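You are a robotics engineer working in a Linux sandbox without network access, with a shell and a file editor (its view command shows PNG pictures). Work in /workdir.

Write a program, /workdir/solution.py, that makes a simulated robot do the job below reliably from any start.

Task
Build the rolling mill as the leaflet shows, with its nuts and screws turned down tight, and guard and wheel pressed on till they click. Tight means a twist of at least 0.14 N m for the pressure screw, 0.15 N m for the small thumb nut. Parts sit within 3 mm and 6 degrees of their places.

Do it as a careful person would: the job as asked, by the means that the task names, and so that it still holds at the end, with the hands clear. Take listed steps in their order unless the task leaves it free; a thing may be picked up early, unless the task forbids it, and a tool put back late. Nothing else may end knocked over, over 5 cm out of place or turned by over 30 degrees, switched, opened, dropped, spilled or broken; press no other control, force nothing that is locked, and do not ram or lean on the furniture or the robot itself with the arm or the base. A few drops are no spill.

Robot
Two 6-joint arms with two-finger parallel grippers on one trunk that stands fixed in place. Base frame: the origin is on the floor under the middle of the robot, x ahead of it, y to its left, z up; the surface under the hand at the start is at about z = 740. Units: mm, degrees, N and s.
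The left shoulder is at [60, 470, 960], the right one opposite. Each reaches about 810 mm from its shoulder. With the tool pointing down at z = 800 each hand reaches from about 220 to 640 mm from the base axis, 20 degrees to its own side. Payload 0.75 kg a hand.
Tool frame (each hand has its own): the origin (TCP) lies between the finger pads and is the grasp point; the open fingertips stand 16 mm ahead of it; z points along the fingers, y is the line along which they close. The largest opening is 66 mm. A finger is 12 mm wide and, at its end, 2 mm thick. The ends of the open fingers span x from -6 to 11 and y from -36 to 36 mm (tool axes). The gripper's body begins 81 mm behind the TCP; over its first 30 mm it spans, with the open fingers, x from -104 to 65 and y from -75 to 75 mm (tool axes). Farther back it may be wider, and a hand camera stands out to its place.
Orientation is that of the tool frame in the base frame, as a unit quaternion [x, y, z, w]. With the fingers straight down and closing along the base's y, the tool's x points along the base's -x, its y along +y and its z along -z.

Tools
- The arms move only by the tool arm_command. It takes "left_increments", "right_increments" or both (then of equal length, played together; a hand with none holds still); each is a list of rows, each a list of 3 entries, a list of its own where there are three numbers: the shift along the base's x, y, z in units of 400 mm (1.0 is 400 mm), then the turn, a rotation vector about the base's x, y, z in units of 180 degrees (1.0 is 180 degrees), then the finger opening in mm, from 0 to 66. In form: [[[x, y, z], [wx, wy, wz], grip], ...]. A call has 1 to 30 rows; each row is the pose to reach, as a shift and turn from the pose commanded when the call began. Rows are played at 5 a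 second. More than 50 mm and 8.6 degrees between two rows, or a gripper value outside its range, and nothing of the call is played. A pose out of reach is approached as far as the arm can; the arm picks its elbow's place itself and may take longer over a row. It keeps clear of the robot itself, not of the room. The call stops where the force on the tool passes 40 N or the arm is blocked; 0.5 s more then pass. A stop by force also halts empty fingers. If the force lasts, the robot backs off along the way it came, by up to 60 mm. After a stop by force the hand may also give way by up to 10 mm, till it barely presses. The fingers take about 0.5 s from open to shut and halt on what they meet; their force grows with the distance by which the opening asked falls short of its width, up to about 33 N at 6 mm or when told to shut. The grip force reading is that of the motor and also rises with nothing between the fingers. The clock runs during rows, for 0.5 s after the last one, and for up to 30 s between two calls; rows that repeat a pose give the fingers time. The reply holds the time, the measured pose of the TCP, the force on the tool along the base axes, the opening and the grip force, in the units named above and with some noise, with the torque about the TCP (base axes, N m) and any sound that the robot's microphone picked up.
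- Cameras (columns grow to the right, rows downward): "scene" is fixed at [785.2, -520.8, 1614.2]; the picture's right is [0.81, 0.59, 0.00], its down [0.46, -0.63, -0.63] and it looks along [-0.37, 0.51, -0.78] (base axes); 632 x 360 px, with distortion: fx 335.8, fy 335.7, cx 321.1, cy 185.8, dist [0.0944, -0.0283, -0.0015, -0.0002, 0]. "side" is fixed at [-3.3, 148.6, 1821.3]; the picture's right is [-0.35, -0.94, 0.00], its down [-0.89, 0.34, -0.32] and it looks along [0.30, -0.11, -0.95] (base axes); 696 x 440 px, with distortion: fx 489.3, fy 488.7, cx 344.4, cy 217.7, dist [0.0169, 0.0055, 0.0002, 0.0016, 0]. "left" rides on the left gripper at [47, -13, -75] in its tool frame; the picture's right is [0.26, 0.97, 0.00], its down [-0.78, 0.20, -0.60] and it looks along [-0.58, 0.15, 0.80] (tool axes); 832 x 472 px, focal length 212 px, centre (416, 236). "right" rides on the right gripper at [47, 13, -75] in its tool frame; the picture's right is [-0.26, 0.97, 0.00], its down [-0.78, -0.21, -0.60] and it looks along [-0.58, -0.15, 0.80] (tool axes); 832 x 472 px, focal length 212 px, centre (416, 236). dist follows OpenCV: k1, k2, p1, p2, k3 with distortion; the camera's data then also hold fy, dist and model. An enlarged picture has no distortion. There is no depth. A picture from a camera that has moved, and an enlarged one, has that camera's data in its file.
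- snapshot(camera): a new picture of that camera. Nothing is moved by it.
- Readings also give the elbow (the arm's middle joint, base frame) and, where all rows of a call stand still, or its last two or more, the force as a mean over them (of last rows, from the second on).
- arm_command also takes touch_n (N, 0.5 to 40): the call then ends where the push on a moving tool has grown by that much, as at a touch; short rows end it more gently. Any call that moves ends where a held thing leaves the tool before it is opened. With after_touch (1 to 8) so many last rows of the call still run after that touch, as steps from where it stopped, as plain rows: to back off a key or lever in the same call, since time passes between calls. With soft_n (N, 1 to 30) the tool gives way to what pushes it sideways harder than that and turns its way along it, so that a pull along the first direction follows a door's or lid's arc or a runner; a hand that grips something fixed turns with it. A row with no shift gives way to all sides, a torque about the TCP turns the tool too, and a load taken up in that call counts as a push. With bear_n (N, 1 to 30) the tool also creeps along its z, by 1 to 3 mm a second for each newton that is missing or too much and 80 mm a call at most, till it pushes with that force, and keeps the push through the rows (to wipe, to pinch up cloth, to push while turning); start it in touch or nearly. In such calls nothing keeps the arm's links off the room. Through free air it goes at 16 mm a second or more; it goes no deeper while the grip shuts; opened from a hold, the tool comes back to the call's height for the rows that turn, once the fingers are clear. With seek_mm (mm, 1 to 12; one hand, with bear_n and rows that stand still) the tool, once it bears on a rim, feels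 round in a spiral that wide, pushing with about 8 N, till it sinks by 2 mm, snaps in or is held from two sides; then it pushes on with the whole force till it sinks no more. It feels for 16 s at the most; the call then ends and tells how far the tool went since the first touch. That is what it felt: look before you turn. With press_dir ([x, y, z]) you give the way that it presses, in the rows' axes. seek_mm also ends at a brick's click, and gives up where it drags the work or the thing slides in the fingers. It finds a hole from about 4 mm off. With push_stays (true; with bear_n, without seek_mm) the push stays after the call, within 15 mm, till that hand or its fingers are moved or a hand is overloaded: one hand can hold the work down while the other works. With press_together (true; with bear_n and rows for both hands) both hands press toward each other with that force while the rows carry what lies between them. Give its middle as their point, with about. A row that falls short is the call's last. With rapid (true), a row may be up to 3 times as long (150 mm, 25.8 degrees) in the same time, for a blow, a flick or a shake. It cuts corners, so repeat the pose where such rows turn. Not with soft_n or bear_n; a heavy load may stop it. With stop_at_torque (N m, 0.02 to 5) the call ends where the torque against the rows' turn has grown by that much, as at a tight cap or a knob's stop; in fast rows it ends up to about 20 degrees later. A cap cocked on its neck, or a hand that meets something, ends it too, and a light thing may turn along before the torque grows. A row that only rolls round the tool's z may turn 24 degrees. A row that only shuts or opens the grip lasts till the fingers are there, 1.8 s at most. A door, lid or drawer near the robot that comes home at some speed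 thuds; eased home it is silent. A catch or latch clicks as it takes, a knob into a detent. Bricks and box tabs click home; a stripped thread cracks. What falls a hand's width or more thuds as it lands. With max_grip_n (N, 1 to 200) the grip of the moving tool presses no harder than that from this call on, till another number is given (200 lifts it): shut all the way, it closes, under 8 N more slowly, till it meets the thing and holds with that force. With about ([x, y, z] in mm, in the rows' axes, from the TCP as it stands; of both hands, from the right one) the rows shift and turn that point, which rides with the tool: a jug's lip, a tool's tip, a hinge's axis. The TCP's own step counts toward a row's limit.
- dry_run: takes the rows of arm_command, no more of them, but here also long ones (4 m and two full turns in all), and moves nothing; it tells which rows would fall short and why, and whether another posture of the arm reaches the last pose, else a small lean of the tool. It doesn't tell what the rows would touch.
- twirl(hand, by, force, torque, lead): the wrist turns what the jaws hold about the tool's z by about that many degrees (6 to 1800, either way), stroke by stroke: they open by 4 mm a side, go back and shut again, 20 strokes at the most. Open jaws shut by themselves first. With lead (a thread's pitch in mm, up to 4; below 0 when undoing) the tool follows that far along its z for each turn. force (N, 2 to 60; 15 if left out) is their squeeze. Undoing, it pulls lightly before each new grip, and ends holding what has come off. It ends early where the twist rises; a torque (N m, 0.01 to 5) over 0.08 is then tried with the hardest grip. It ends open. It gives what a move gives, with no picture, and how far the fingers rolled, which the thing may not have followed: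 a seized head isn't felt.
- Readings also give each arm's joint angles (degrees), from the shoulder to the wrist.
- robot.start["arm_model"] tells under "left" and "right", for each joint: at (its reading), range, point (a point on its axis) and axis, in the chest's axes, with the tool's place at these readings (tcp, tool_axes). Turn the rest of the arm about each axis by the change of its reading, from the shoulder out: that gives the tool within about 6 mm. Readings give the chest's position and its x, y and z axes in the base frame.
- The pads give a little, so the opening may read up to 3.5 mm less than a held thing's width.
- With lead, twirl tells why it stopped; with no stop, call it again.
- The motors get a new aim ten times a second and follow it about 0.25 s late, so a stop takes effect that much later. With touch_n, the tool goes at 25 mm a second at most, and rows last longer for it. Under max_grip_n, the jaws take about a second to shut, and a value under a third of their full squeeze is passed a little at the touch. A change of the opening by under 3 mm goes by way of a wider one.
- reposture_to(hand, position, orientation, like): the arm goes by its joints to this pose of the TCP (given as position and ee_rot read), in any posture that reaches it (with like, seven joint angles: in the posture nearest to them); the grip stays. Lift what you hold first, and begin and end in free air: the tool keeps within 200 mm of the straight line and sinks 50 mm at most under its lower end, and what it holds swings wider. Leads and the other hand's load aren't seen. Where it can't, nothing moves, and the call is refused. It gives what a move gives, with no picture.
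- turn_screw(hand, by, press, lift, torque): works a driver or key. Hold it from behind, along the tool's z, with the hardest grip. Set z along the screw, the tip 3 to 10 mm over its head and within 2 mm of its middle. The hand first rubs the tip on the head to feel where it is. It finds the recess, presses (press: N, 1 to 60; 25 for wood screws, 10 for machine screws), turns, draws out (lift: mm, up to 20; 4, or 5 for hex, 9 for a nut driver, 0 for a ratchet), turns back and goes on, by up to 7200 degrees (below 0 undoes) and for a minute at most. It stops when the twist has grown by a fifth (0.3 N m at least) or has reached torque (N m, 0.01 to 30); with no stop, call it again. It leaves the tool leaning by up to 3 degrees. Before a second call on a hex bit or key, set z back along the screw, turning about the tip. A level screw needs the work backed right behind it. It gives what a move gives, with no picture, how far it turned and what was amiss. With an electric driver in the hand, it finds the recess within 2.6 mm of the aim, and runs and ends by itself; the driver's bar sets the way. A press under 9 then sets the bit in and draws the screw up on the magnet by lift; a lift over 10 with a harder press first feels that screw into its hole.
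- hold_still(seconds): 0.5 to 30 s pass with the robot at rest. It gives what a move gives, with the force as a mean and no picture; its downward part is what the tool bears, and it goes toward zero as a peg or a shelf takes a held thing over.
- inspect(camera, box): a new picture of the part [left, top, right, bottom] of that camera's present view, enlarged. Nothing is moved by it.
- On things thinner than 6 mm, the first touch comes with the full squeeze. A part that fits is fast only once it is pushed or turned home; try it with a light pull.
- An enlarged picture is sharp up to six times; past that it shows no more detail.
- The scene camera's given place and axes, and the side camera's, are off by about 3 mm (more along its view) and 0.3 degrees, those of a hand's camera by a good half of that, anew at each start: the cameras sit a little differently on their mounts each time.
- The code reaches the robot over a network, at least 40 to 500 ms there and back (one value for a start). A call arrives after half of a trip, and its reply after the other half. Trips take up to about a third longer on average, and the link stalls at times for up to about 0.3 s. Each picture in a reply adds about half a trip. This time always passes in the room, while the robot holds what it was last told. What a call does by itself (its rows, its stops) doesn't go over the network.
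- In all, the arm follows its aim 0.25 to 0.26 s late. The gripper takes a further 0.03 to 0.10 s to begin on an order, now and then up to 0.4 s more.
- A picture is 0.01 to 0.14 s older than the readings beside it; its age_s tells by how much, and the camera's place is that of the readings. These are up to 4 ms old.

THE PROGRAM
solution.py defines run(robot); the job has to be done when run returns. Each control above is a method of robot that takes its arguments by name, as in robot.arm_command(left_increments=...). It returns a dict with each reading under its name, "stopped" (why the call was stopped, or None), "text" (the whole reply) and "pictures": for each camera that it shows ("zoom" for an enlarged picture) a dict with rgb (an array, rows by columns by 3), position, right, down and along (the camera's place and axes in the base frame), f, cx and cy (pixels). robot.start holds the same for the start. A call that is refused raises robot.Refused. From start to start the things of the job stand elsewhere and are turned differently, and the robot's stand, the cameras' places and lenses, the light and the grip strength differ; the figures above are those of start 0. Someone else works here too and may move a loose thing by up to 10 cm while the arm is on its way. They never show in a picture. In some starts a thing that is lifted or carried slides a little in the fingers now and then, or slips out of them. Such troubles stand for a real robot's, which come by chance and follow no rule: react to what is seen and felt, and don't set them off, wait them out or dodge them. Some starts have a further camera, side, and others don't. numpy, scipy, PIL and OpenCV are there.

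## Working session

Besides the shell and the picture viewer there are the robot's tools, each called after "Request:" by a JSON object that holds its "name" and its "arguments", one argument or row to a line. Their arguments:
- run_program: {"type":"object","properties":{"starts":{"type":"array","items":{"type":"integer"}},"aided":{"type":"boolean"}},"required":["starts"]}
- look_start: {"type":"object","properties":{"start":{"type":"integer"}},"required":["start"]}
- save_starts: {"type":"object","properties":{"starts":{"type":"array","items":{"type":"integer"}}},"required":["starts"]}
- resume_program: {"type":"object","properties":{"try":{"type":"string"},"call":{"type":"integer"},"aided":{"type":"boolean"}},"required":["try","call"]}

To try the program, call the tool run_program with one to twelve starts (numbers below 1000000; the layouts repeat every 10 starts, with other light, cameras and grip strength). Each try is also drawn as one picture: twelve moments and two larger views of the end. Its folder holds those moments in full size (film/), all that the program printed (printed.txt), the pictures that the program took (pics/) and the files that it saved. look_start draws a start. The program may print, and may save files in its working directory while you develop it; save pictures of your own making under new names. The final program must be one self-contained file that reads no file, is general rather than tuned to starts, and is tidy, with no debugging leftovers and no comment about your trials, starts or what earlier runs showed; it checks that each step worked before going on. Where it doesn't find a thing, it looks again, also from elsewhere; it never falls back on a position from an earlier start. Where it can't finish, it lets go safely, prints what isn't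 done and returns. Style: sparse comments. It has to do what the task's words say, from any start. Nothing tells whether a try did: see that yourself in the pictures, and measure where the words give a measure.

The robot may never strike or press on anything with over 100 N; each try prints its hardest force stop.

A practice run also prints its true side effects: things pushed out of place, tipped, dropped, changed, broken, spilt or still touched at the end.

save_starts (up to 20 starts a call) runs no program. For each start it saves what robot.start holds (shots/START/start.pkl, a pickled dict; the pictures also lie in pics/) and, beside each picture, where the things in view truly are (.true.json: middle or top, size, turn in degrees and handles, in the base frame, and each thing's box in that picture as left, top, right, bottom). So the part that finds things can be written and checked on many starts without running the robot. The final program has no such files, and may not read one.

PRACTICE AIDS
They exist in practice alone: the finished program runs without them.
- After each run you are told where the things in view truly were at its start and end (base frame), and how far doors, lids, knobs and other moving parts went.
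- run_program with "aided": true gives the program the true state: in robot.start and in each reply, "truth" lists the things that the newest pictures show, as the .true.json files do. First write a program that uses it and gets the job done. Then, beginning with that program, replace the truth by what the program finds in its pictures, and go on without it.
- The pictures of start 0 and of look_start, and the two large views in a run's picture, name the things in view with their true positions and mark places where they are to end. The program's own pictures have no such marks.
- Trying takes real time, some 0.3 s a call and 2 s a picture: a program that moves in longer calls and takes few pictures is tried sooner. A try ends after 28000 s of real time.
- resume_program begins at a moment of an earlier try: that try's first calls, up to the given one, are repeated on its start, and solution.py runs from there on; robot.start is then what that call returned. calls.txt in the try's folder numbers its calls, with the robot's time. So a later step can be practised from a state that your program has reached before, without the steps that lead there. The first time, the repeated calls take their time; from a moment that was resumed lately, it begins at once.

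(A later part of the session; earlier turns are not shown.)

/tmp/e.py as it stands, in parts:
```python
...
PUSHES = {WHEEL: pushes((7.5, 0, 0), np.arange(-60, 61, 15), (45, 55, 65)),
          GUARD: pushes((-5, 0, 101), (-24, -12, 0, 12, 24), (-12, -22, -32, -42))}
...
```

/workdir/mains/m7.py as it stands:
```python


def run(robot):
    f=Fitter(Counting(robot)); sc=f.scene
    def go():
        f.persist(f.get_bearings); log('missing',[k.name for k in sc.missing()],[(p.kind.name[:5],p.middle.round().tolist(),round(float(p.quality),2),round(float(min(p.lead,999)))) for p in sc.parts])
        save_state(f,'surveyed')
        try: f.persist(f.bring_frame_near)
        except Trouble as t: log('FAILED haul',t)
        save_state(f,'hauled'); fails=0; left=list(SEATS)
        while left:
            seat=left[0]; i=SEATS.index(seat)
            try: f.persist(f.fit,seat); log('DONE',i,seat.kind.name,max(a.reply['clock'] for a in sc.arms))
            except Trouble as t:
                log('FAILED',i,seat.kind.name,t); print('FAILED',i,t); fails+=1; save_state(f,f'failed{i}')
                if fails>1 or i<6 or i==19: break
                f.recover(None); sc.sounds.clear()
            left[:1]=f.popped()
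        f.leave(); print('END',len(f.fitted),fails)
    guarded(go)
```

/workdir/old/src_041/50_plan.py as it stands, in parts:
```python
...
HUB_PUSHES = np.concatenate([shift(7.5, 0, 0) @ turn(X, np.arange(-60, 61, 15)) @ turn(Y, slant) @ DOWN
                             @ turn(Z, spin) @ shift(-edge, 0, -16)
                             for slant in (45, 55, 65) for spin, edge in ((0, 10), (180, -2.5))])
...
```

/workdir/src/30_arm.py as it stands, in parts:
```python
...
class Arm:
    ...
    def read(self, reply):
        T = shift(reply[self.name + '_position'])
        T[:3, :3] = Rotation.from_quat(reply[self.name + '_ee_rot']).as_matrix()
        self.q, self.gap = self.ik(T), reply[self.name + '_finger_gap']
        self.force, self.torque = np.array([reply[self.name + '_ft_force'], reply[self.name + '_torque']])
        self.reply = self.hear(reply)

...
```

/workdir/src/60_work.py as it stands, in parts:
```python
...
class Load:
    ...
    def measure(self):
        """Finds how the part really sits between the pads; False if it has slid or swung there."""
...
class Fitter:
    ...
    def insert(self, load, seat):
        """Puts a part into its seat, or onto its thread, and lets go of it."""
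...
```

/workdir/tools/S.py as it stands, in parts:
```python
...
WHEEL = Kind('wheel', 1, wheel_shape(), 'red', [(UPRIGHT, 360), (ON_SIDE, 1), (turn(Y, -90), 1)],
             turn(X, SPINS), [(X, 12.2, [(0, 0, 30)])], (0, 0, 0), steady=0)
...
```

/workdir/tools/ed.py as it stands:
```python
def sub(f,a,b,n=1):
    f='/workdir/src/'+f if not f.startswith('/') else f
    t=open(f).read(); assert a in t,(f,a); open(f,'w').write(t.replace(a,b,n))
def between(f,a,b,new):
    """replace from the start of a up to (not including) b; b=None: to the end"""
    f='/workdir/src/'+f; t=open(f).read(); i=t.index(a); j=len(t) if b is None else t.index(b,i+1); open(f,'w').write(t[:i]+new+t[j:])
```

```bash
cd /workdir && cat /tmp/e.py
```

```text
import sys; sys.path.insert(0,'/workdir/tools')
from ed import *
# sounds are the robot's, not an arm's
sub('30_arm.py','''    def __init__(self, robot, name):
        self.robot, self.name = robot, name
''','''    def __init__(self, robot, name, sounds):
        self.robot, self.name, self.sounds = robot, name, sounds
''')
sub('30_arm.py','self.errors, self.clicked, self.adrift = np.zeros(12), False, False','self.errors, self.adrift = np.zeros(12), False')
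sub('30_arm.py','''        for sound in re.findall(r'\\b(snap|click|pop)', ' '.join(re.findall('heard:.*', reply['text']))):
            self.clicked = sound != 'pop'
''','''        """A catch snaps or clicks as it takes, and pops as it lets go."""
        self.sounds += re.findall(r'\\b(snap|click|pop)', ' '.join(re.findall('heard:.*', reply['text'])))
''')
sub('30_arm.py','''    def holds(self, width):''','''    @property
    def clicked(self):
        return self.sounds[-1:] in (['snap'], ['click'])

    def holds(self, width):''')
sub('40_scene.py','''        self.robot = robot
        self.arms = [Arm(robot, 'left'), Arm(robot, 'right')]
''','''        self.robot, self.sounds = robot, []
        self.arms = [Arm(robot, name, self.sounds) for name in ('left', 'right')]
''')
sub('40_scene.py','''    def terrain(self, but=()):
        return Terrain(self.backdrop, self.things(but))
''','''    def terrain(self, but=()):
        """The fitted guard gets a wider berth: a brush undoes its catch."""
        berth = [(GUARD.shape, self.frame @ shift(1.5, 0, 4) @ part.seat) for part in self.parts
                 if part.kind is GUARD and part.seat is not None and part not in but]
        return Terrain(self.backdrop, self.things(but) + berth)
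''')
sub('50_plan.py','Seat(WHEEL, shift(83, 0, 60), 15','Seat(WHEEL, shift(83, 0, 59.3), 15')
between('50_plan.py','# Tool poses in the wheel','# Where a nut or screw stands','''

def pushes(point, rolls, slants):
    """Tool poses, in a part's axes, that have the leading edges of the fingertips at a point of it."""
    return np.concatenate([shift(point) @ turn(X, rolls) @ turn(Y, slant) @ DOWN @ turn(Z, spin) @ shift(-edge, 0, -16)
                           for slant in slants for spin, edge in ((0, 10), (180, -2.5))])


PUSHES = {WHEEL: pushes((7.5, 0, 0), np.arange(-60, 61, 15), (45, 55, 65)),
          GUARD: pushes((-5, 0, 101), (-24, -12, 0, 12, 24), (-12, -22, -32, -42))}
PUSH_GAP = 16.5

''')
sub('50_plan.py','''least(SEATS[-1].pose @ HUB_PUSHES[::3], 30 * X, (0, 0))''','''least(SEATS[-1].pose @ PUSHES[WHEEL][::3], 30 * X, (0, 0))''')
between('60_work.py','    def measure(self):','# How far to the sides','''    def measure(self):
        """Finds how the part really sits between the pads; False if it has slid or swung there."""
        self.check()
        kind, shape, others = self.kind, self.shape, self.scene.things(boards=False)
        view, lean, leans = self.arm.close_up(shape, self.pose, 9), 0.7, (0,)
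        if kind is WHEEL:
            # Its rim gives the pads little purchase, and its far end shows through the slit between them.
            view.fingers, lean, leans = finger_shape(round(self.arm.gap) + 6), 2, (0, 3, -3)
        axes, self.part.pose = np.kron(np.eye(2), view.tool[:3, :3]), view.tool @ self.hold
        prior = axes @ np.diag(np.array([lean, 4, lean, 3, max(lean, 1), 2.5]) ** -2) @ axes.T
        fit = Fit(shape, self.part.pose, [view], 4, others, prior)
        if kind is WHEEL or fit.score < 0.88 * kind.clearest or norm(step_between(self.part.pose, fit.pose)[:3]) > 3:
            hinge = unit(np.cross(Y, self.hold[:3, 3] - PAD))
            starts = [shift(x, 0, z) @ about(PAD + 8 * Z, turn(Y, slant) @ turn(hinge, lean)) @ self.hold
                      for slant in (0, 9, -9, 20, -20) for lean in leans
                      for x, z in ((0, 0), (0, 6), (0, 11), (0, -5), (6, 2), (-6, 2))]
            fits = [fit] + [Fit(shape, view.tool @ hold, [view], 5, others, prior) for hold in starts]
            mask, in_sight = colours(view)[kind.colour], 0.8 * max(fit.seen, 0.1)
            fit = max(fits, key=lambda f: likeness(kind, f, view, mask, others, in_sight) + 0.02 * (f is fits[0]))
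        if not self.score:
            fit, self.part.lead = righted(kind, fit, view, others, self.part.belief(fit.pose))
        log('  held', self.kind.name, fit.score, fit.seen, step_between(self.hold, inv(view.tool) @ fit.pose, self.shape.centre), self.arm.gap, (inv(view.tool) @ fit.pose)[:3, 3])  # DEV
        show(view, [(self.shape, fit.pose)], others)  # DEV
        slip = step_between(self.hold, inv(view.tool) @ fit.pose, shape.centre)
        firm = norm(slip[:3]) < 7 and norm(slip[3:]) < 5 and fit.score > 0.8 * self.score
        self.hold, self.part.pose, self.score = inv(view.tool) @ fit.pose, fit.pose, fit.score
        self.shifted |= not firm
        return firm


''')
sub('60_work.py','''        self.frame, self.arm.clicked = load.scene.sight_frame(load.arm, mouth), False
''','''        self.frame = load.scene.sight_frame(load.arm, mouth)
        if seat.kind in SNAPPING:
            load.scene.sounds.clear()
''')
sub('60_work.py','''        depth = min(6 if seat.kind is WHEEL else 9, seat.entry - self.rest)
        log('  engage', seat.kind.name, miss, 'depth', depth, 'early', self.early)  # DEV
        if not arm.creep(shift(offset - way * (seat.entry + 2.5)) @ self.tool, way, self.foot, within=0.7):
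            return False
        if seat.kind is WHEEL:
            # The wrist alone keeps the height on a level way, where the big joints would drop.
            arm.play(arm.want + arm.aside(np.linspace(0, depth + 4, 5)[1:, None] * way, self.foot), rest=1)
        else:
            arm.line(shift(way * (depth + 4)) @ arm.goal, 3, rest=1)
        short = seat.entry - depth + 2.4
        if not self.within(short, 2.5):
            arm.wiggle(way, self.foot)
            if not self.within(short, 3 if seat.kind is WHEEL else np.inf):
                return False
        return seat.kind is GUARD or (self.load.measure() or arm.clicked) and self.within(short)
''','''        depth = min(9, seat.entry - self.rest)
        log('  engage', seat.kind.name, miss, 'depth', depth, 'early', self.early)  # DEV
        if not arm.creep(shift(offset - way * (seat.entry + 2.5)) @ self.tool, way, self.foot, within=0.7):
            return False
        if seat.kind is WHEEL:
            return self.slip_on()
        arm.line(shift(way * (depth + 4)) @ arm.goal, 3, rest=1)
        short = seat.entry - depth + 2.4
        if not self.within(short, 2.5):
            arm.wiggle(way, self.foot)
            if not self.within(short):
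                return False
        return seat.kind is GUARD or (self.load.measure() or arm.clicked) and self.within(short)

    def slip_on(self):
        """Takes the wheel onto its stub with the wrist alone, which keeps the height where the big joints would drop."""
        arm, short = self.arm, self.seat.entry - 5
        arm.play(arm.want + arm.aside(np.linspace(0, 10, 5)[1:, None] * self.way, self.foot), rest=1)
        self.load.measure()
        if not self.within(short, 2.5) and self.within(short + 3, 2.5):
            arm.wiggle(self.way, self.foot)
            self.load.measure()
        return self.within(short, 2.5)
''')
sub('60_work.py','''self.planner, self.fitted, self.clicked, self.hauls = Planner(self.scene), {}, False, 0''','''self.planner, self.fitted, self.hauls = Planner(self.scene), {}, 0''')
sub('60_work.py','''        part.seat, part.quality, self.fitted[seat], self.clicked = seat.pose @ twin, 2, part, arm.clicked
        part.pose = self.scene.frame @ part.seat
        arm.jaws(OPEN)
        if kind is GUARD and not arm.clicked:
            self.unseat(seat)
''','''        part.seat, part.quality, self.fitted[seat] = seat.pose @ twin, 2, part
        part.pose = self.scene.frame @ part.seat
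        arm.jaws(OPEN)
''')
between('60_work.py','    def press_wheel(self, seat):','    def fetch(self, seat):','''    def press_on(self, seat):
        """Presses on the guard's top or the wheel's hub with both fingertips till it clicks."""
        scene, poses = self.scene, seat.pose @ PUSHES[seat.kind]
        terrain = scene.terrain([part for part in scene.parts if part.kind in (seat.kind, LONG)])
        tools, out = scene.frame @ poses, shift(scene.frame[:3, :3] @ seat.way * -30)
        steep = np.where(terrain.room(tools, hand_points(PUSH_GAP), 6) > 5, 5 * tools[:, 2, 2], np.inf)
        costs = [arm.strain(tools) + arm.strain(out @ tools) + steep
                 + (np.maximum(norm(arm.wrist(tools), axis=1) - 480, 0) / 40) ** 2 for arm in scene.arms]
        side, k = np.unravel_index(np.argmin(costs), (2, len(tools)))
        log('press on', side, k, np.min(costs, 1), tools[k][:3, 2])  # DEV
        arm = scene.arms[side]
        for _ in range(2 if costs[side][k] < np.inf else 0):
            scene.travel(arm, out @ tools[k], opening=PUSH_GAP, rest=3)
            frame = scene.sight_frame(arm, 0.75 * apply(poses[k], 16 * Z) + grid(30, 45, 45, 99))
            tool, way = frame @ poses[k], frame[:3, :3] @ seat.way
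            arm.creep(shift(-way * 10) @ tool, way, 16 * Z)
            arm.line(tool, 3, rest=1)
            arm.press(way, 20)
            log('  pressed', step_between(tool, arm.pose), arm.force, arm.clicked)  # DEV
            arm.relax()
            arm.line(out @ tool, 8, rest=2)
            if arm.clicked:
                return
            arm.jaws(OPEN)
            self.gauge(seat, seat.entry)
        self.unseat(seat)

''')
sub('60_work.py','''        elif not self.clicked:
            self.press_wheel(seat)
''','''        else:
            if not self.scene.arms[0].clicked:
                self.press_on(seat)
            self.scene.sounds.clear()
''')
sub('90_run.py','''            del left[0]
''','''            left[:1] = fitter.popped()
''')
sub('60_work.py','''    def bring_frame_near(self):''','''    def popped(self):
        """The seat of a part that has been heard to spring from its catch, if any."""
        return [seat for seat in self.fitted if seat.kind in SNAPPING and self.scene.sounds[-1:] == ['pop']][-1:]

    def bring_frame_near(self):''')
sub('dev.py',"if k not in ('robot', 'reply')","if k not in ('robot', 'reply', 'sounds')")
sub('dev.py',"a.__dict__.update(d); a.robot","d.pop('clicked', 0); a.__dict__.update(d); a.robot")
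```

```bash
cd /workdir && grep -n "HUB_\|PUSHES\|PUSH_GAP" src/*.py; wc -l src/*.py; cat tools/ed.py
```

```text
src/50_plan.py:41:PUSHES = {WHEEL: pushes((7.5, 0, 0), np.arange(-60, 61, 15), (45, 55, 65)),
src/50_plan.py:43:PUSH_GAP = 16.5
src/55_haul.py:11:        cost = 5 * (footing < 10).sum(1) + 25 * (footing == 0).sum(1) + least(SEATS[-1].pose @ HUB_PUSHES[::3], 30 * X, (0, 0))
src/60_work.py:337:        terrain, pushes = scene.terrain([p for p in scene.parts if p.kind in (WHEEL, LONG)]), seat.pose @ HUB_PUSHES
src/60_work.py:339:        steep = np.where(terrain.room(tools, hand_points(HUB_GAP), 6) > 5, 5 * tools[:, 2, 2], np.inf)
src/60_work.py:348:            scene.travel(arm, out @ tools[k], opening=HUB_GAP, rest=3)
   102 src/00_head.py
   102 src/10_shape.py
   180 src/12_models.py
    92 src/14_kinds.py
   264 src/20_vision.py
   166 src/25_finding.py
   337 src/30_arm.py
    63 src/35_terrain.py
   161 src/40_scene.py
   264 src/42_survey.py
   192 src/50_plan.py
   116 src/55_haul.py
   545 src/60_work.py
    16 src/90_run.py
    57 src/dev.py
  2657 total
def sub(f,a,b,n=1):
    f='/workdir/src/'+f if not f.startswith('/') else f
    t=open(f).read(); assert a in t,(f,a); open(f,'w').write(t.replace(a,b,n))
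def between(f,a,b,new):
    """replace from the start of a up to (not including) b; b=None: to the end"""
    f='/workdir/src/'+f; t=open(f).read(); i=t.index(a); j=len(t) if b is None else t.index(b,i+1); open(f,'w').write(t[:i]+new+t[j:])
```

```bash
cd /workdir && cp -r src old/src_pre042 && python3 - <<'E'
t=open('/tmp/e.py').read()
i=t.index("between('60_work.py','    def measure(self):'")
head='''import sys; sys.path.insert(0,'/workdir/tools')
from ed import *
sub('55_haul.py','SEATS[-1].pose @ HUB_PUSHES[::3]','SEATS[-1].pose @ PUSHES[WHEEL][::3]')
'''
open('/tmp/e2.py','w').write(head+t[i:])
E
python3 /tmp/e2.py && python3 build.py mains/m7.py && python3 tools/lint.py; cat src/60_work.py
```

```text
2693 lines
attribute? holds items 2639


# ---------------------------------------------------------------- handling

class Load:
    """A part in a hand; hold is its pose in the tool's axes."""

    def __init__(self, scene, arm, part, hold, width):
        self.scene, self.arm, self.part, self.hold, self.width = scene, arm, part, hold, width
        self.kind, self.shape, self.origin = part.kind, part.kind.shape, part.pose
        self.score, self.shifted = 0.0, False

    @property
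    def pose(self):
        return self.arm.pose @ self.hold

    @property
    def held(self):
        return self.arm.holds(self.width)

    def check(self):
        if not self.held:
            raise Trouble(f'the {self.kind.name} is not in the fingers')

    def measure(self):
        """Finds how the part really sits between the pads; False if it has slid or swung there."""
        self.check()
        kind, shape, others = self.kind, self.shape, self.scene.things(boards=False)
        view, lean, leans = self.arm.close_up(shape, self.pose, 9), 0.7, (0,)
        if kind is WHEEL:
            # Its rim gives the pads little purchase, and its far end shows through the slit between them.
            view.fingers, lean, leans = finger_shape(round(self.arm.gap) + 6), 2, (0, 3, -3)
        axes, self.part.pose = np.kron(np.eye(2), view.tool[:3, :3]), view.tool @ self.hold
        prior = axes @ np.diag(np.array([lean, 4, lean, 3, max(lean, 1), 2.5]) ** -2) @ axes.T
        fit = Fit(shape, self.part.pose, [view], 4, others, prior)
        if kind is WHEEL or fit.score < 0.88 * kind.clearest or norm(step_between(self.part.pose, fit.pose)[:3]) > 3:
            hinge = unit(np.cross(Y, self.hold[:3, 3] - PAD))
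            starts = [shift(x, 0, z) @ about(PAD + 8 * Z, turn(Y, slant) @ turn(hinge, lean)) @ self.hold
                      for slant in (0, 9, -9, 20, -20) for lean in leans
                      for x, z in ((0, 0), (0, 6), (0, 11), (0, -5), (6, 2), (-6, 2))]
            fits = [fit] + [Fit(shape, view.tool @ hold, [view], 5, others, prior) for hold in starts]
            mask, in_sight = colours(view)[kind.colour], 0.8 * max(fit.seen, 0.1)
            fit = max(fits, key=lambda f: likeness(kind, f, view, mask, others, in_sight) + 0.02 * (f is fits[0]))
        if not self.score:
            fit, self.part.lead = righted(kind, fit, view, others, self.part.belief(fit.pose))
        log('  held', self.kind.name, fit.score, fit.seen, step_between(self.hold, inv(view.tool) @ fit.pose, self.shape.centre), self.arm.gap, (inv(view.tool) @ fit.pose)[:3, 3])  # DEV
        show(view, [(self.shape, fit.pose)], others)  # DEV
        slip = step_between(self.hold, inv(view.tool) @ fit.pose, shape.centre)
        firm = norm(slip[:3]) < 7 and norm(slip[3:]) < 5 and fit.score > 0.8 * self.score
        self.hold, self.part.pose, self.score = inv(view.tool) @ fit.pose, fit.pose, fit.score
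        self.shifted |= not firm
        return firm


# How far to the sides of the aim a part is tried in turn: along the camera's view, and across it.
RETRIES = (0, 0), (0, 0), (1.2, 0), (-1.2, 0), (0, 1), (0, -1), (2.2, 0)


class Entry:
    """One try at bringing a held part into its seat, aimed by where the hand's own camera has the frame."""

    def __init__(self, load, seat, twin, early):
        self.load, self.arm, self.seat, self.early = load, load.arm, seat, early
        mouth = apply(seat.short(seat.entry - 5), load.shape.centre * (1, 1, 0) + grid(28, 40, 12, 99))
        self.frame = load.scene.sight_frame(load.arm, mouth)
        if seat.kind in SNAPPING:
            load.scene.sounds.clear()
        self.target, self.way = self.frame @ seat.pose @ twin, self.frame[:3, :3] @ seat.way
        self.tool, self.foot, self.rest = self.target @ inv(load.hold), load.hold[:3, 3], early + seat.thread

    def within(self, short, aside=np.inf):
        """Whether the part has clicked home or is that near its place, along its way and across it."""
        gap = (self.target - self.load.pose)[:3, 3]
        log('  within', self.seat.kind.name, 'in', self.seat.entry - gap @ self.way, 'short', gap @ self.way, '<', short, 'aside', norm(np.cross(gap, self.way)), -gap, self.arm.force, self.arm.clicked)  # DEV
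        return self.arm.clicked or gap @ self.way < short and norm(np.cross(gap, self.way)) < aside

    def engage(self, miss):
        """Brings the part to the seat's mouth, beside the aim by miss, and some way in; False if it lands on the rim."""
        arm, seat, way = self.arm, self.seat, self.way
        side = unit(np.cross(way, self.target[:3, 3] - apply(self.tool, arm.given_mount[:3, 3])))
        offset = miss[0] * np.cross(side, way) + miss[1] * side
        if seat.kind is GUARD:
            offset = 1.5 * (offset - self.frame[:3, 0])
        depth = min(9, seat.entry - self.rest)
        log('  engage', seat.kind.name, miss, 'depth', depth, 'early', self.early)  # DEV
        if not arm.creep(shift(offset - way * (seat.entry + 2.5)) @ self.tool, way, self.foot, within=0.7):
            return False
        if seat.kind is WHEEL:
            return self.slip_on()
        arm.line(shift(way * (depth + 4)) @ arm.goal, 3, rest=1)
        short = seat.entry - depth + 2.4
        if not self.within(short, 2.5):
            arm.wiggle(way, self.foot)
            if not self.within(short):
                return False
        return seat.kind is GUARD or (self.load.measure() or arm.clicked) and self.within(short)

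    def slip_on(self):
        """Takes the wheel onto its stub with the wrist alone, which keeps the height where the big joints would drop."""
        arm, short = self.arm, self.seat.entry - 5
        arm.play(arm.want + arm.aside(np.linspace(0, 10, 5)[1:, None] * self.way, self.foot), rest=1)
        self.load.measure()
        if not self.within(short, 2.5) and self.within(short + 3, 2.5):
            arm.wiggle(self.way, self.foot)
            self.load.measure()
        return self.within(short, 2.5)

    def push_home(self, leeway):
        """Takes the part on to where it is let go; False if it stays short of that by more than the leeway."""
        arm, kind, way = self.arm, self.seat.kind, self.way
        arm.line(shift(way * (2 * (not self.early) - self.rest)) @ self.tool, 6, rest=2)
        if kind in SNAPPING:
            arm.press(way, 16 if kind is GUARD else 10)
            arm.relax(2 * way)
            log('  snapped', arm.clicked, step_between(self.tool, arm.pose, self.foot), arm.force)  # DEV
            return arm.clicked or kind is WHEEL and self.load.measure() and self.within(leeway, 2.5)
        if not self.seat.thread and not self.within(self.rest + 3):
            arm.wiggle(way, self.foot)
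        return not self.load.held or self.within(self.rest + leeway)

    def withdraw(self):
        left = (self.tool - self.arm.pose)[:3, 3] @ self.way
        self.arm.line(shift(-self.way * (np.clip(left, self.seat.entry, self.seat.travel) + 14)) @ self.tool, 6, rest=3)
        self.arm.settle()
        self.load.measure()


class Fitter:
    def __init__(self, robot):
        self.robot, self.scene = robot, Scene(robot)
        self.planner, self.fitted, self.hauls = Planner(self.scene), {}, 0
        self.redone, self.turns = collections.Counter(), collections.Counter()
        _F.append(self)  # DEV

    def standoff(self, arm, tool, terrain, distance=45):
        """A pose behind the given one from which the open hand can look at the work."""
        for rise in range(0, 100, 10):
            T = arm.raised(tool @ shift(0, 0, -distance), tool[2, 3] - distance * tool[2, 2] + rise)
            if terrain.room(T, hand_points(OPEN), 10) > 8:
                break
        return T

    def approach(self, arm, part, onward):
        """Looks at a part from behind the grasp that suits both how it lies and the onward costs."""
        scene, kind, seen_from = self.scene, part.kind, None
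        for attempt in range(6):
            terrain, pose = scene.terrain([part]), scene.bedded(part)
            choices = [pickings(arm, kind, pose, terrain)]
            if seen_from is not None:
                choices.append(pickings(arm, kind, pose, terrain, near=seen_from))
            costs = np.array([holds.cost + kind.grasps[2] + onward - (2 + attempt) * k for k, holds in enumerate(choices)])
            stay, k = np.unravel_index(costs.argmin(), costs.shape)
            if costs[stay, k] == np.inf:
                break
            holds = choices[stay]
            tool = part.pose @ inv(pose) @ holds.tool[k]
            if stay:
                log('pick', arm.name, kind.name, part.middle, 'cost', holds.cost[k], kind.grasps[2][k], onward[k], 'tilt', angle(tool[:3, 2], -Z), 'open', holds.opening[k], kind.grasps[1][k], 'askew', holds.askew, 'lead', part.lead)  # DEV
                return tool, kind.grasps[1][k], holds.opening[k], holds.askew
            scene.travel(arm, self.standoff(arm, tool, scene.terrain()), opening=OPEN, rest=3)
            if not scene.examine(arm, part):
                scene.lose(part)
                raise Trouble(f'the {kind.name} is not where it was')
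            scene.review(arm, part)
            seen_from = tool if attempt or scene.make_sure(arm, part) else None
        raise Trouble(f'there is no grasp for the {kind.name}')

    def pick(self, arm, part, onward):
        tool, width, opening, askew = self.approach(arm, part, onward)
        way, arm.grip = tool[:3, 2], opening
        depth = 16 - apply(inv(tool) @ part.pose, part.kind.shape.corners)[:, 2].min()
        before = shift(-way * (min(depth, 22) + 12)) @ tool
        arm.line(before, 10, rest=2)
        if not arm.creep(tool, way, PAD + 10 * Z, 7):
            arm.line(before, 8, rest=1)
            raise Trouble(f'the hand met something by the {part.kind.name}')
        hold = inv(arm.pose) @ about(apply(tool, PAD), turn(Z, askew)) @ part.pose
        load = Load(self.scene, arm, part, shift(0, -(inv(arm.pose) @ tool)[1, 3], 0) @ hold, width)
        arm.jaws(0)
        log('  gap', arm.gap, arm.force)  # DEV
        if not load.held:
            self.let_go(arm, max(opening, arm.gap + 6))
            raise Trouble(f'the fingers have missed the {part.kind.name}')
        self.scene.load = load
        arm.line(shift(part.way_out + 15 * part.kind.heavy * Z) @ arm.goal, 8, rest=1)
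        load.check()
        part.way_out = 40 * Z
        return load

    def let_go(self, arm, opening, back=35, way=None):
        arm.jaws(opening)
        self.scene.load = None
        arm.line(shift(-back * (arm.goal[:3, 2] if way is None else way)) @ arm.goal, 9, rest=2)

    def set_down(self, load, pose):
        arm, part, scene = load.arm, load.part, self.scene
        terrain = scene.terrain()
        for height in (22, 14):
            holds = Holds(arm, load.kind, pose, terrain, load=load)
            if holds.cost[0] == np.inf:
                raise Trouble(f'the {load.kind.name} cannot be put down as it is held')
            if height > 20:
                scene.travel(arm, shift(0, 0, height) @ holds.tool[0], terrain, rest=3)
                load.measure()
        arm.line(shift(0, 0, height) @ holds.tool[0], 8, rest=1)
        if arm.creep(shift(0, 0, 3) @ holds.tool[0], -Z, load.hold[:3, 3], 6):
            arm.line(shift(0, 0, -6) @ arm.goal, 3, rest=1)
        log('set down', load.kind.name, step_between(holds.tool[0], arm.pose), arm.force)  # DEV
        if arm.pose[2, 3] > holds.tool[0, 2, 3] + 7:
            raise Trouble(f'something is in the way of putting the {load.kind.name} down')
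        load.check()
        part.pose = load.pose
        self.let_go(arm, holds.opening[0])
        arm.jaws(OPEN)
        if not scene.examine(arm, part, 8):
            scene.lose(part)
            scene.track()

    def hover(self, load, seat):
        """Carries a part to just short of its seat; the seat's twin that it takes, and how it is let go."""
        arm, scene, terrain = load.arm, self.scene, self.scene.terrain()
        for _ in range(3):
            holds = self.planner.at_seat(arm, seat, terrain, load=load)
            if holds.cost[0] == np.inf:
                break
            T = scene.frame @ seat.short(seat.travel + 18) @ holds.twin[0] @ inv(load.hold)
            scene.travel(arm, T, terrain, rest=3)
            load.shifted = False
            if load.measure():
                return holds.twin[0], holds.opening[0], holds.early[0]
        raise Trouble(f'the {load.kind.name} cannot be fitted as it is held')

    def insert(self, load, seat):
        """Puts a part into its seat, or onto its thread, and lets go of it."""
        arm, part, kind = load.arm, load.part, seat.kind
        for attempt, miss in enumerate(RETRIES):
            if not attempt or load.shifted:
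                twin, opening, early = self.hover(load, seat)
            entry = Entry(load, seat, twin, early)
            if entry.engage(miss) and entry.push_home(4.5 + attempt / 2):
                break
            entry.withdraw()
        else:
            raise Trouble(f'the {kind.name} does not go in')
        back = np.clip(seat.travel + 20, 45, 80) - 20 * bool(seat.thread)
        self.let_go(arm, opening, back, None if kind is WHEEL else entry.way)
        part.seat, part.quality, self.fitted[seat] = seat.pose @ twin, 2, part
        part.pose = self.scene.frame @ part.seat
        arm.jaws(OPEN)

    def sight_seated(self, arm, seat):
        """The frame's pose in this hand's camera, and the fit of the part in a seat, slid along its way in or tilted."""
        scene, part, shape = self.scene, self.fitted[seat], seat.kind.shape
        frame = scene.sight_frame(arm, apply(part.seat, shape.centre + grid(30, 40, 20, 99)))
        others = [(FRAME, frame), *scene.mounted(frame, part)]
        view = arm.close_up(shape, frame @ shift(-6 * seat.way) @ part.seat, 14)
        loose = abs(seat.way) + X * seat.kind.heavy
        axes = np.kron(np.eye(2), frame[:3, :3])
        prior = axes @ np.diag(np.r_[0.3, 0.3, 0.3, 8 * (1 - loose)]) @ axes.T
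        moves = [shift(-rise * seat.way) for rise in np.arange(0, min(seat.entry, 20) + 5, 4)]
        if seat.kind.heavy:
            moves += [about(apply(seat.pose, x * X), turn(Y, np.sign(x) * slant)) for x in CHEEKS for slant in (4, 8)]
        fits = [Fit(shape, frame @ move @ part.seat, [view], 3.5, others, prior) for move in moves]
        fit = max(fits, key=lambda fit: fit.score * (fit.seen > 0.2))
        show(view, [(shape, fit.pose)], others)  # DEV
        log('gauge', seat.kind.name, np.array([f.score for f in fits]), fit.seen, step_between(part.seat, inv(frame) @ fit.pose, shape.centre), 'ray', angle(fit.pose[:3, 3] - view.pose[:3, 3], -Z))  # DEV
        return frame, fit

    def gauge(self, seat, most):
        """The frame's pose, and how far the part of a seat stands proud; it is loose again if by more than most."""
        scene, part, arm, centre = self.scene, self.fitted[seat], self.scene.busy, seat.kind.shape.centre
< truncated lines 274-280 >
                continue
            frame, fit = self.sight_seated(arm, seat)
            height = ((apply(part.seat, ends) - apply(inv(frame) @ fit.pose, ends)) @ seat.way).max()
            clear = fit.score * (fit.seen > 0.2) / seat.kind.clearest
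            if clear > 0.8 - 0.03 * attempt - 0.06 * self.redone[seat] and -5 < height < most:
                return frame, height
            if clear > best:
                best, part.pose = clear, fit.pose
        self.unseat(seat)

    def unseat(self, seat):
        log('UNSEAT', seat.kind.name)  # DEV
        part = self.fitted.pop(seat)
        self.redone[seat] += 1
        self.turns[seat] = 0
        part.seat, part.quality, part.lead = None, 0.6, 0.0
        part.way_out = -self.scene.frame[:3, :3] @ seat.way * (seat.travel + 15)
        raise Trouble(f'the {seat.kind.name} is not in its place')

    def wind_down(self, seat):
        """Turns a nut or screw on its thread with the wrist, grip after grip, till it is tight."""
        scene, width = self.scene, seat.kind.pinches[0][1]
        grips, opening = wind_grips(seat.kind), width + 12
        above = scene.frame @ seat.short(seat.entry + 20) @ grips
        arm = min(scene.arms, key=lambda arm: arm.strain(above, 0).min() + (arm is not scene.busy))
        k = abs(arm.joints(above)[:, 5] - arm.want[5]).argmin()
        scene.travel(arm, above[k], opening=opening + 10, rest=3)
        frame, height = self.gauge(seat, seat.entry - 1.5)
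        if norm(arm.goal - above[k]) > 1:
            scene.travel(arm, above[k], opening=opening + 10, rest=3)
        tool, snug, arm.grip = frame @ seat.pose @ grips[k], False, opening
        def say(what): log('  ', what, arm.reply['clock'], 'q7', arm.q[5], 'gap', arm.gap, 'F', arm.force, 'T', arm.torque[2], 'off', step_between(tool, arm.pose, AXLE)[3:], 'lag', (arm.want - arm.q)[5])  # DEV
        arm.creep(shift(0, 0, height) @ tool, -Z, AXLE, 9, 2)
        for stroke in range(int(height) + 6):
            arm.roll(-SPIN, shift(0, 0, height) @ tool, AXLE)
            arm.home_in(AXLE)
            arm.jaws(0)
            if not arm.holds(width):
                break
            if snug and self.tighten(arm, shift(0, 0, height) @ tool):
                self.let_go(arm, opening, 35)
                arm.jaws(OPEN)
                return self.confirm_down(seat)
            height = max(min(height, seat.thread + 1) - seat.thread / 6.5, 0)
            snug = not arm.roll(SPIN, shift(0, 0, height - 5 * (stroke == 0)) @ tool, AXLE, stop_at_torque=0.11)
            self.turns[seat] += (arm.sign * arm.q[5] + SPIN) / 360
            say(f'stroke {height:.1f} turns {self.turns[seat]:.1f}')  # DEV
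            arm.jaws(opening)
            arm.settle()
        self.let_go(arm, opening, 40)
        raise Trouble(f'the {seat.kind.name} does not get tight')

    def tighten(self, arm, T):
        """Turns on slowly; True once the twist has been well over that asked for, the wrist's friction aside."""
        twists = [0.0] * 3
        for spin in range(7, 200, 7):
            arm.roll(spin - SPIN, T, AXLE, 3, rest=2)
            twists.append(-arm.torque @ T[:3, 2])
            tight = sorted(twists)[-2] > 0.3 or sorted(twists)[-4] > (0.235 if spin < 180 else 0.2)
            if tight or spin > 70 and max(twists[-5:]) < 0.15:
                break
        log('   twists', np.array(twists[3:]))  # DEV
        return tight

    def confirm_down(self, seat):
        """The threads take about six turns: a part that has stopped after fewer must be seen to be down."""
        if self.turns[seat] < 5 and self.gauge(seat, seat.entry)[1] > 4:
            raise Trouble(f'the {seat.kind.name} has jammed on its way down')

    def press_on(self, seat):
        """Presses on the guard's top or the wheel's hub with both fingertips till it clicks."""
        scene, poses = self.scene, seat.pose @ PUSHES[seat.kind]
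        terrain = scene.terrain([part for part in scene.parts if part.kind in (seat.kind, LONG)])
        tools, out = scene.frame @ poses, shift(scene.frame[:3, :3] @ seat.way * -30)
        steep = np.where(terrain.room(tools, hand_points(PUSH_GAP), 6) > 5, 5 * tools[:, 2, 2], np.inf)
        costs = [arm.strain(tools) + arm.strain(out @ tools) + steep
                 + (np.maximum(norm(arm.wrist(tools), axis=1) - 480, 0) / 40) ** 2 for arm in scene.arms]
        side, k = np.unravel_index(np.argmin(costs), (2, len(tools)))
        log('press on', side, k, np.min(costs, 1), tools[k][:3, 2])  # DEV
        arm = scene.arms[side]
        for _ in range(2 if costs[side][k] < np.inf else 0):
            scene.travel(arm, out @ tools[k], opening=PUSH_GAP, rest=3)
            frame = scene.sight_frame(arm, 0.75 * apply(poses[k], 16 * Z) + grid(30, 45, 45, 99))
            tool, way = frame @ poses[k], frame[:3, :3] @ seat.way
            arm.creep(shift(-way * 10) @ tool, way, 16 * Z)
            arm.line(tool, 3, rest=1)
            arm.press(way, 20)
            log('  pressed', step_between(tool, arm.pose), arm.force, arm.clicked)  # DEV
            arm.relax()
            arm.line(out @ tool, 8, rest=2)
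            if arm.clicked:
                return
            arm.jaws(OPEN)
            self.gauge(seat, seat.entry)
        self.unseat(seat)

    def fetch(self, seat):
        """Brings a part for the seat into a hand that can fit it."""
        scene, planner = self.scene, self.planner
        for _ in range(6):
            if all(part.seat is not None for part in scene.parts if part.kind is seat.kind):
                scene.seek([seat.kind])
                scene.rummage(seat.kind, scene.frame[:3, 3])
            scene.weed()
            loose = [part for part in scene.parts if part.kind is seat.kind and part.seat is None]
            if not loose:
                raise Trouble(f'a {seat.kind.name} was not found')
            loose = [part for part in loose if norm(part.way_out - 40 * Z)] or loose
            cost, arm, end, part = min(((*planner.route(part, seat), part) for part in loose), key=first)
            if cost == np.inf:
                for part in loose:
                    self.make_room(part)
                break
            terrain = scene.terrain([part])
            log('route', seat.kind.name, cost, arm.name, 'seat' if end is seat else end[:3, 3], arm.reply['clock'])  # DEV
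            if end is seat:
                return self.pick(arm, part, planner.at_seat(arm, seat, terrain).cost)
            self.set_down(self.pick(arm, part, Holds(arm, part.kind, end, terrain).cost), end)
        raise Trouble(f'there is no way to bring a {seat.kind.name} to its place')

    def make_room(self, part):
        """Takes a closer look at a part that no hand gets at, and moves a neighbour that is in the way."""
        scene = self.scene

        def effort(*but):
            terrain = scene.terrain([part, *but])
            return min(pickings(arm, part.kind, scene.bedded(part), terrain).cost.min() for arm in scene.arms)

        arm = min(scene.arms, key=lambda arm: norm(part.middle - arm.shoulder))
        if part not in scene.parts or not scene.look(arm, part.middle, 150 + part.kind.shape.radius):
            return
        if not scene.examine(arm, part):
            return scene.lose(part)
        scene.review(arm, part)
        for other in [p for p in scene.parts if p is not part and p.seat is None and p.kind.steady]:
            if norm(other.middle - part.middle) < 130 and effort(other) < effort() - 3:
                return self.clear_away(other, np.r_[part.middle[:2], TABLE] + grid(50, 50, (0, 0), 25))

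    def clear_away(self, part, keep_clear, frame=None):
        seat = next(seat for seat in SEATS if seat.kind is part.kind and seat not in self.fitted)
        cost, arm, end = self.planner.route(part, seat, keep_clear, frame)
        if cost == np.inf:
            raise Trouble(f'the {part.kind.name} cannot be moved out of the way')
        self.set_down(self.pick(arm, part, Holds(arm, part.kind, end, self.scene.terrain([part])).cost), end)

    def recover(self, keep=WHEEL):
        """Gets the hand clear and empty after some trouble, and finds what has gone astray.

        The wheel stays in the hand: lying flat, it offers no grip.
        """
        scene, load, arm = self.scene, self.scene.load, self.scene.busy
        if load and not load.held:
            load.part.pose, scene.load = load.pose, None
            scene.lose(load.part)
        if arm:
            arm.mishaps.append(arm.bound_for)
            for _ in range(2):
                if arm.line(arm.raised(arm.goal, min(arm.goal[2, 3] + 40, TABLE + 260)), 10, rest=3):
                    break
            arm.settle()
        if scene.unsure:
            free = [arm for arm in scene.arms if not scene.load or arm is not load.arm]
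            scene.find_frame(max(free, key=lambda arm: arm is scene.busy), [scene.frame[:2, 3], *FRAME_SPOTS])
        if scene.load and load.kind is not keep:
            self.put_aside(load)
        if not scene.load:
            scene.track()

    def put_aside(self, load):
        """Sets a part down as it rests best, or back where it was, or else as it happens to be held."""
        kind, terrain, planner = load.kind, self.scene.terrain(), self.planner
        origin = [load.origin] * bool(norm((load.origin - self.scene.frame)[:2, 3]) > 110)
        anyhow = [(placed(DOWN @ load.hold, 0), 360)]
        for stops in (planner.stops(kind, terrain) + origin, planner.stops(kind, terrain, depth=4),
                      planner.stops(kind, terrain, rests=anyhow)):
            costs = [Holds(load.arm, kind, T, terrain, load=load).cost[0] + norm((T - load.pose)[:3, 3]) / 100
                     - 9 * (T is load.origin and kind in (LONG, SHORT)) for T in stops]
            if min(costs, default=np.inf) < np.inf:
                return self.set_down(load, stops[np.argmin(costs)])
        raise Trouble(f'there is no place to put the {kind.name} down')

    def persist(self, step, *details):
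        """Does a step, anew each time that it goes wrong."""
        for attempt in range(8):
            try:
                if attempt:
                    self.recover()
                step(*details)
            except (Trouble, self.robot.Refused, np.linalg.LinAlgError) as trouble:
                log('TROUBLE', trouble)  # DEV
                last = trouble
            else:
                for arm in self.scene.arms:
                    arm.mishaps.clear()
                return
        raise Trouble(last)

    def fallen_into(self, seat):
        """Takes a part that has slipped from the fingers right into the seat for fitted."""
        kind, pose = seat.kind, self.scene.frame @ seat.short(seat.thread)
        for part in self.scene.parts:
            stray = part.kind is kind and part.seat is None and not self.redone[seat] and kind not in SNAPPING
            if stray and not self.scene.load and kind.same_pose(part.pose, pose):
                part.seat, part.quality, self.fitted[seat] = seat.pose, 2, part
                return True
        return False

    def fit(self, seat):
        if seat not in self.fitted and not self.fallen_into(seat):
            self.insert(self.scene.load or self.fetch(seat), seat)
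        if seat.thread:
            self.wind_down(seat)
        elif seat.kind not in SNAPPING:
            self.gauge(seat, 5)
        else:
            if not self.scene.arms[0].clicked:
                self.press_on(seat)
            self.scene.sounds.clear()

    def popped(self):
        """The seat of a part that has been heard to spring from its catch, if any."""
        return [seat for seat in self.fitted if seat.kind in SNAPPING and self.scene.sounds[-1:] == ['pop']][-1:]

    def bring_frame_near(self):
        self.scene.weed()
        while self.hauls < 4 and (haul := self.planner.haul(5 + 9 * self.hauls)):
            swept = np.r_[haul.swept, apply(haul.end, FRAME_RIM * 1.3)]
            for part in haul.in_way:
                self.clear_away(part, swept[swept[:, 2] < TABLE + 2 * part.kind.shape.radius + 15], haul.end)
            self.haul(haul)
            self.hauls += 1

    def haul(self, haul):
        """Both hands take a post and slide the frame along the table: it is too heavy for one."""
        scene, holds = self.scene, {}
        try:
            for arm, grip in sorted(zip(scene.arms, haul.grips), key=lambda hand: hand[0] is not scene.busy):
                scene.busy = arm
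                scene.travel(arm, self.standoff(arm, scene.frame @ grip, scene.terrain()), opening=OPEN, rest=3)
                tool, arm.grip = scene.sight_frame(arm, grip[:3, 3] + grid(45, 45, 40, 99)) @ grip, 44
                holds[arm] = inv(tool) @ scene.frame
                arm.line(tool @ shift(0, 0, -38), 10, rest=2)
                if not arm.creep(tool, tool[:3, 2], stride=11, within=2):
                    raise Trouble('the hand met something by the frame')
                arm.jaws(0)
                log('  gap', arm.gap, arm.force)  # DEV
            self.slide(holds, haul.end)
        finally:
            for arm in holds:
                arm.relax()
            for arm in holds:
                self.let_go(arm, 44, 45)
            last = scene.busy
            scene.park(next((arm for arm in holds if arm is not last), None))
            scene.busy = last
        last.jaws(OPEN)
        scene.refind_frame(last)

    def slide(self, holds, end):
        """Moves the gripped frame, tug after tug while it gains, till the hands have it at end."""
        scene, frame, pace, left = self.scene, self.scene.frame, 1, [np.inf] * 3
        for _ in range(40):
            left.append(norm(step_between(frame, end) / [2.5, 2.5, 2.5, 4, 4, 4]))
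            if not 1 < left[-1] < left[-4] - 0.5 or min(arm.gap for arm in holds) < 12:
                break
            moves = blend(frame, end, int(left[-1] / pace) + 1) @ inv(frame)
            whole = send({arm: arm.aims(arm.joints(moves @ arm.goal, arm.want)) for arm in holds})
            frame, pace = levelled(sum(arm.pose @ hold for arm, hold in holds.items()) / 2), 1 if whole else 2
            log('   haul', step_between(end, frame), *[(step_between(arm.goal, arm.pose)[3:], arm.force, arm.gap) for arm in holds])  # DEV
        scene.frames.append(frame)

    def get_bearings(self):
        """Finds the frame, works out from it how each arm truly stands, and surveys the table."""
        scene = self.scene
        for arm in scene.arms:
            scene.park(arm)
        for arm in scene.arms:
            scene.find_frame(arm, [T[:2, 3] for T in scene.frames[-1:]] + list(FRAME_SPOTS), moved=not scene.frames)
            scene.calibrate(arm)
        scene.survey()

    def leave(self):
        """Ends with the hands empty and clear of the work."""
        if self.scene.load:
            self.persist(self.recover, None)
        self.persist(lambda: self.scene.park(self.scene.busy))
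```

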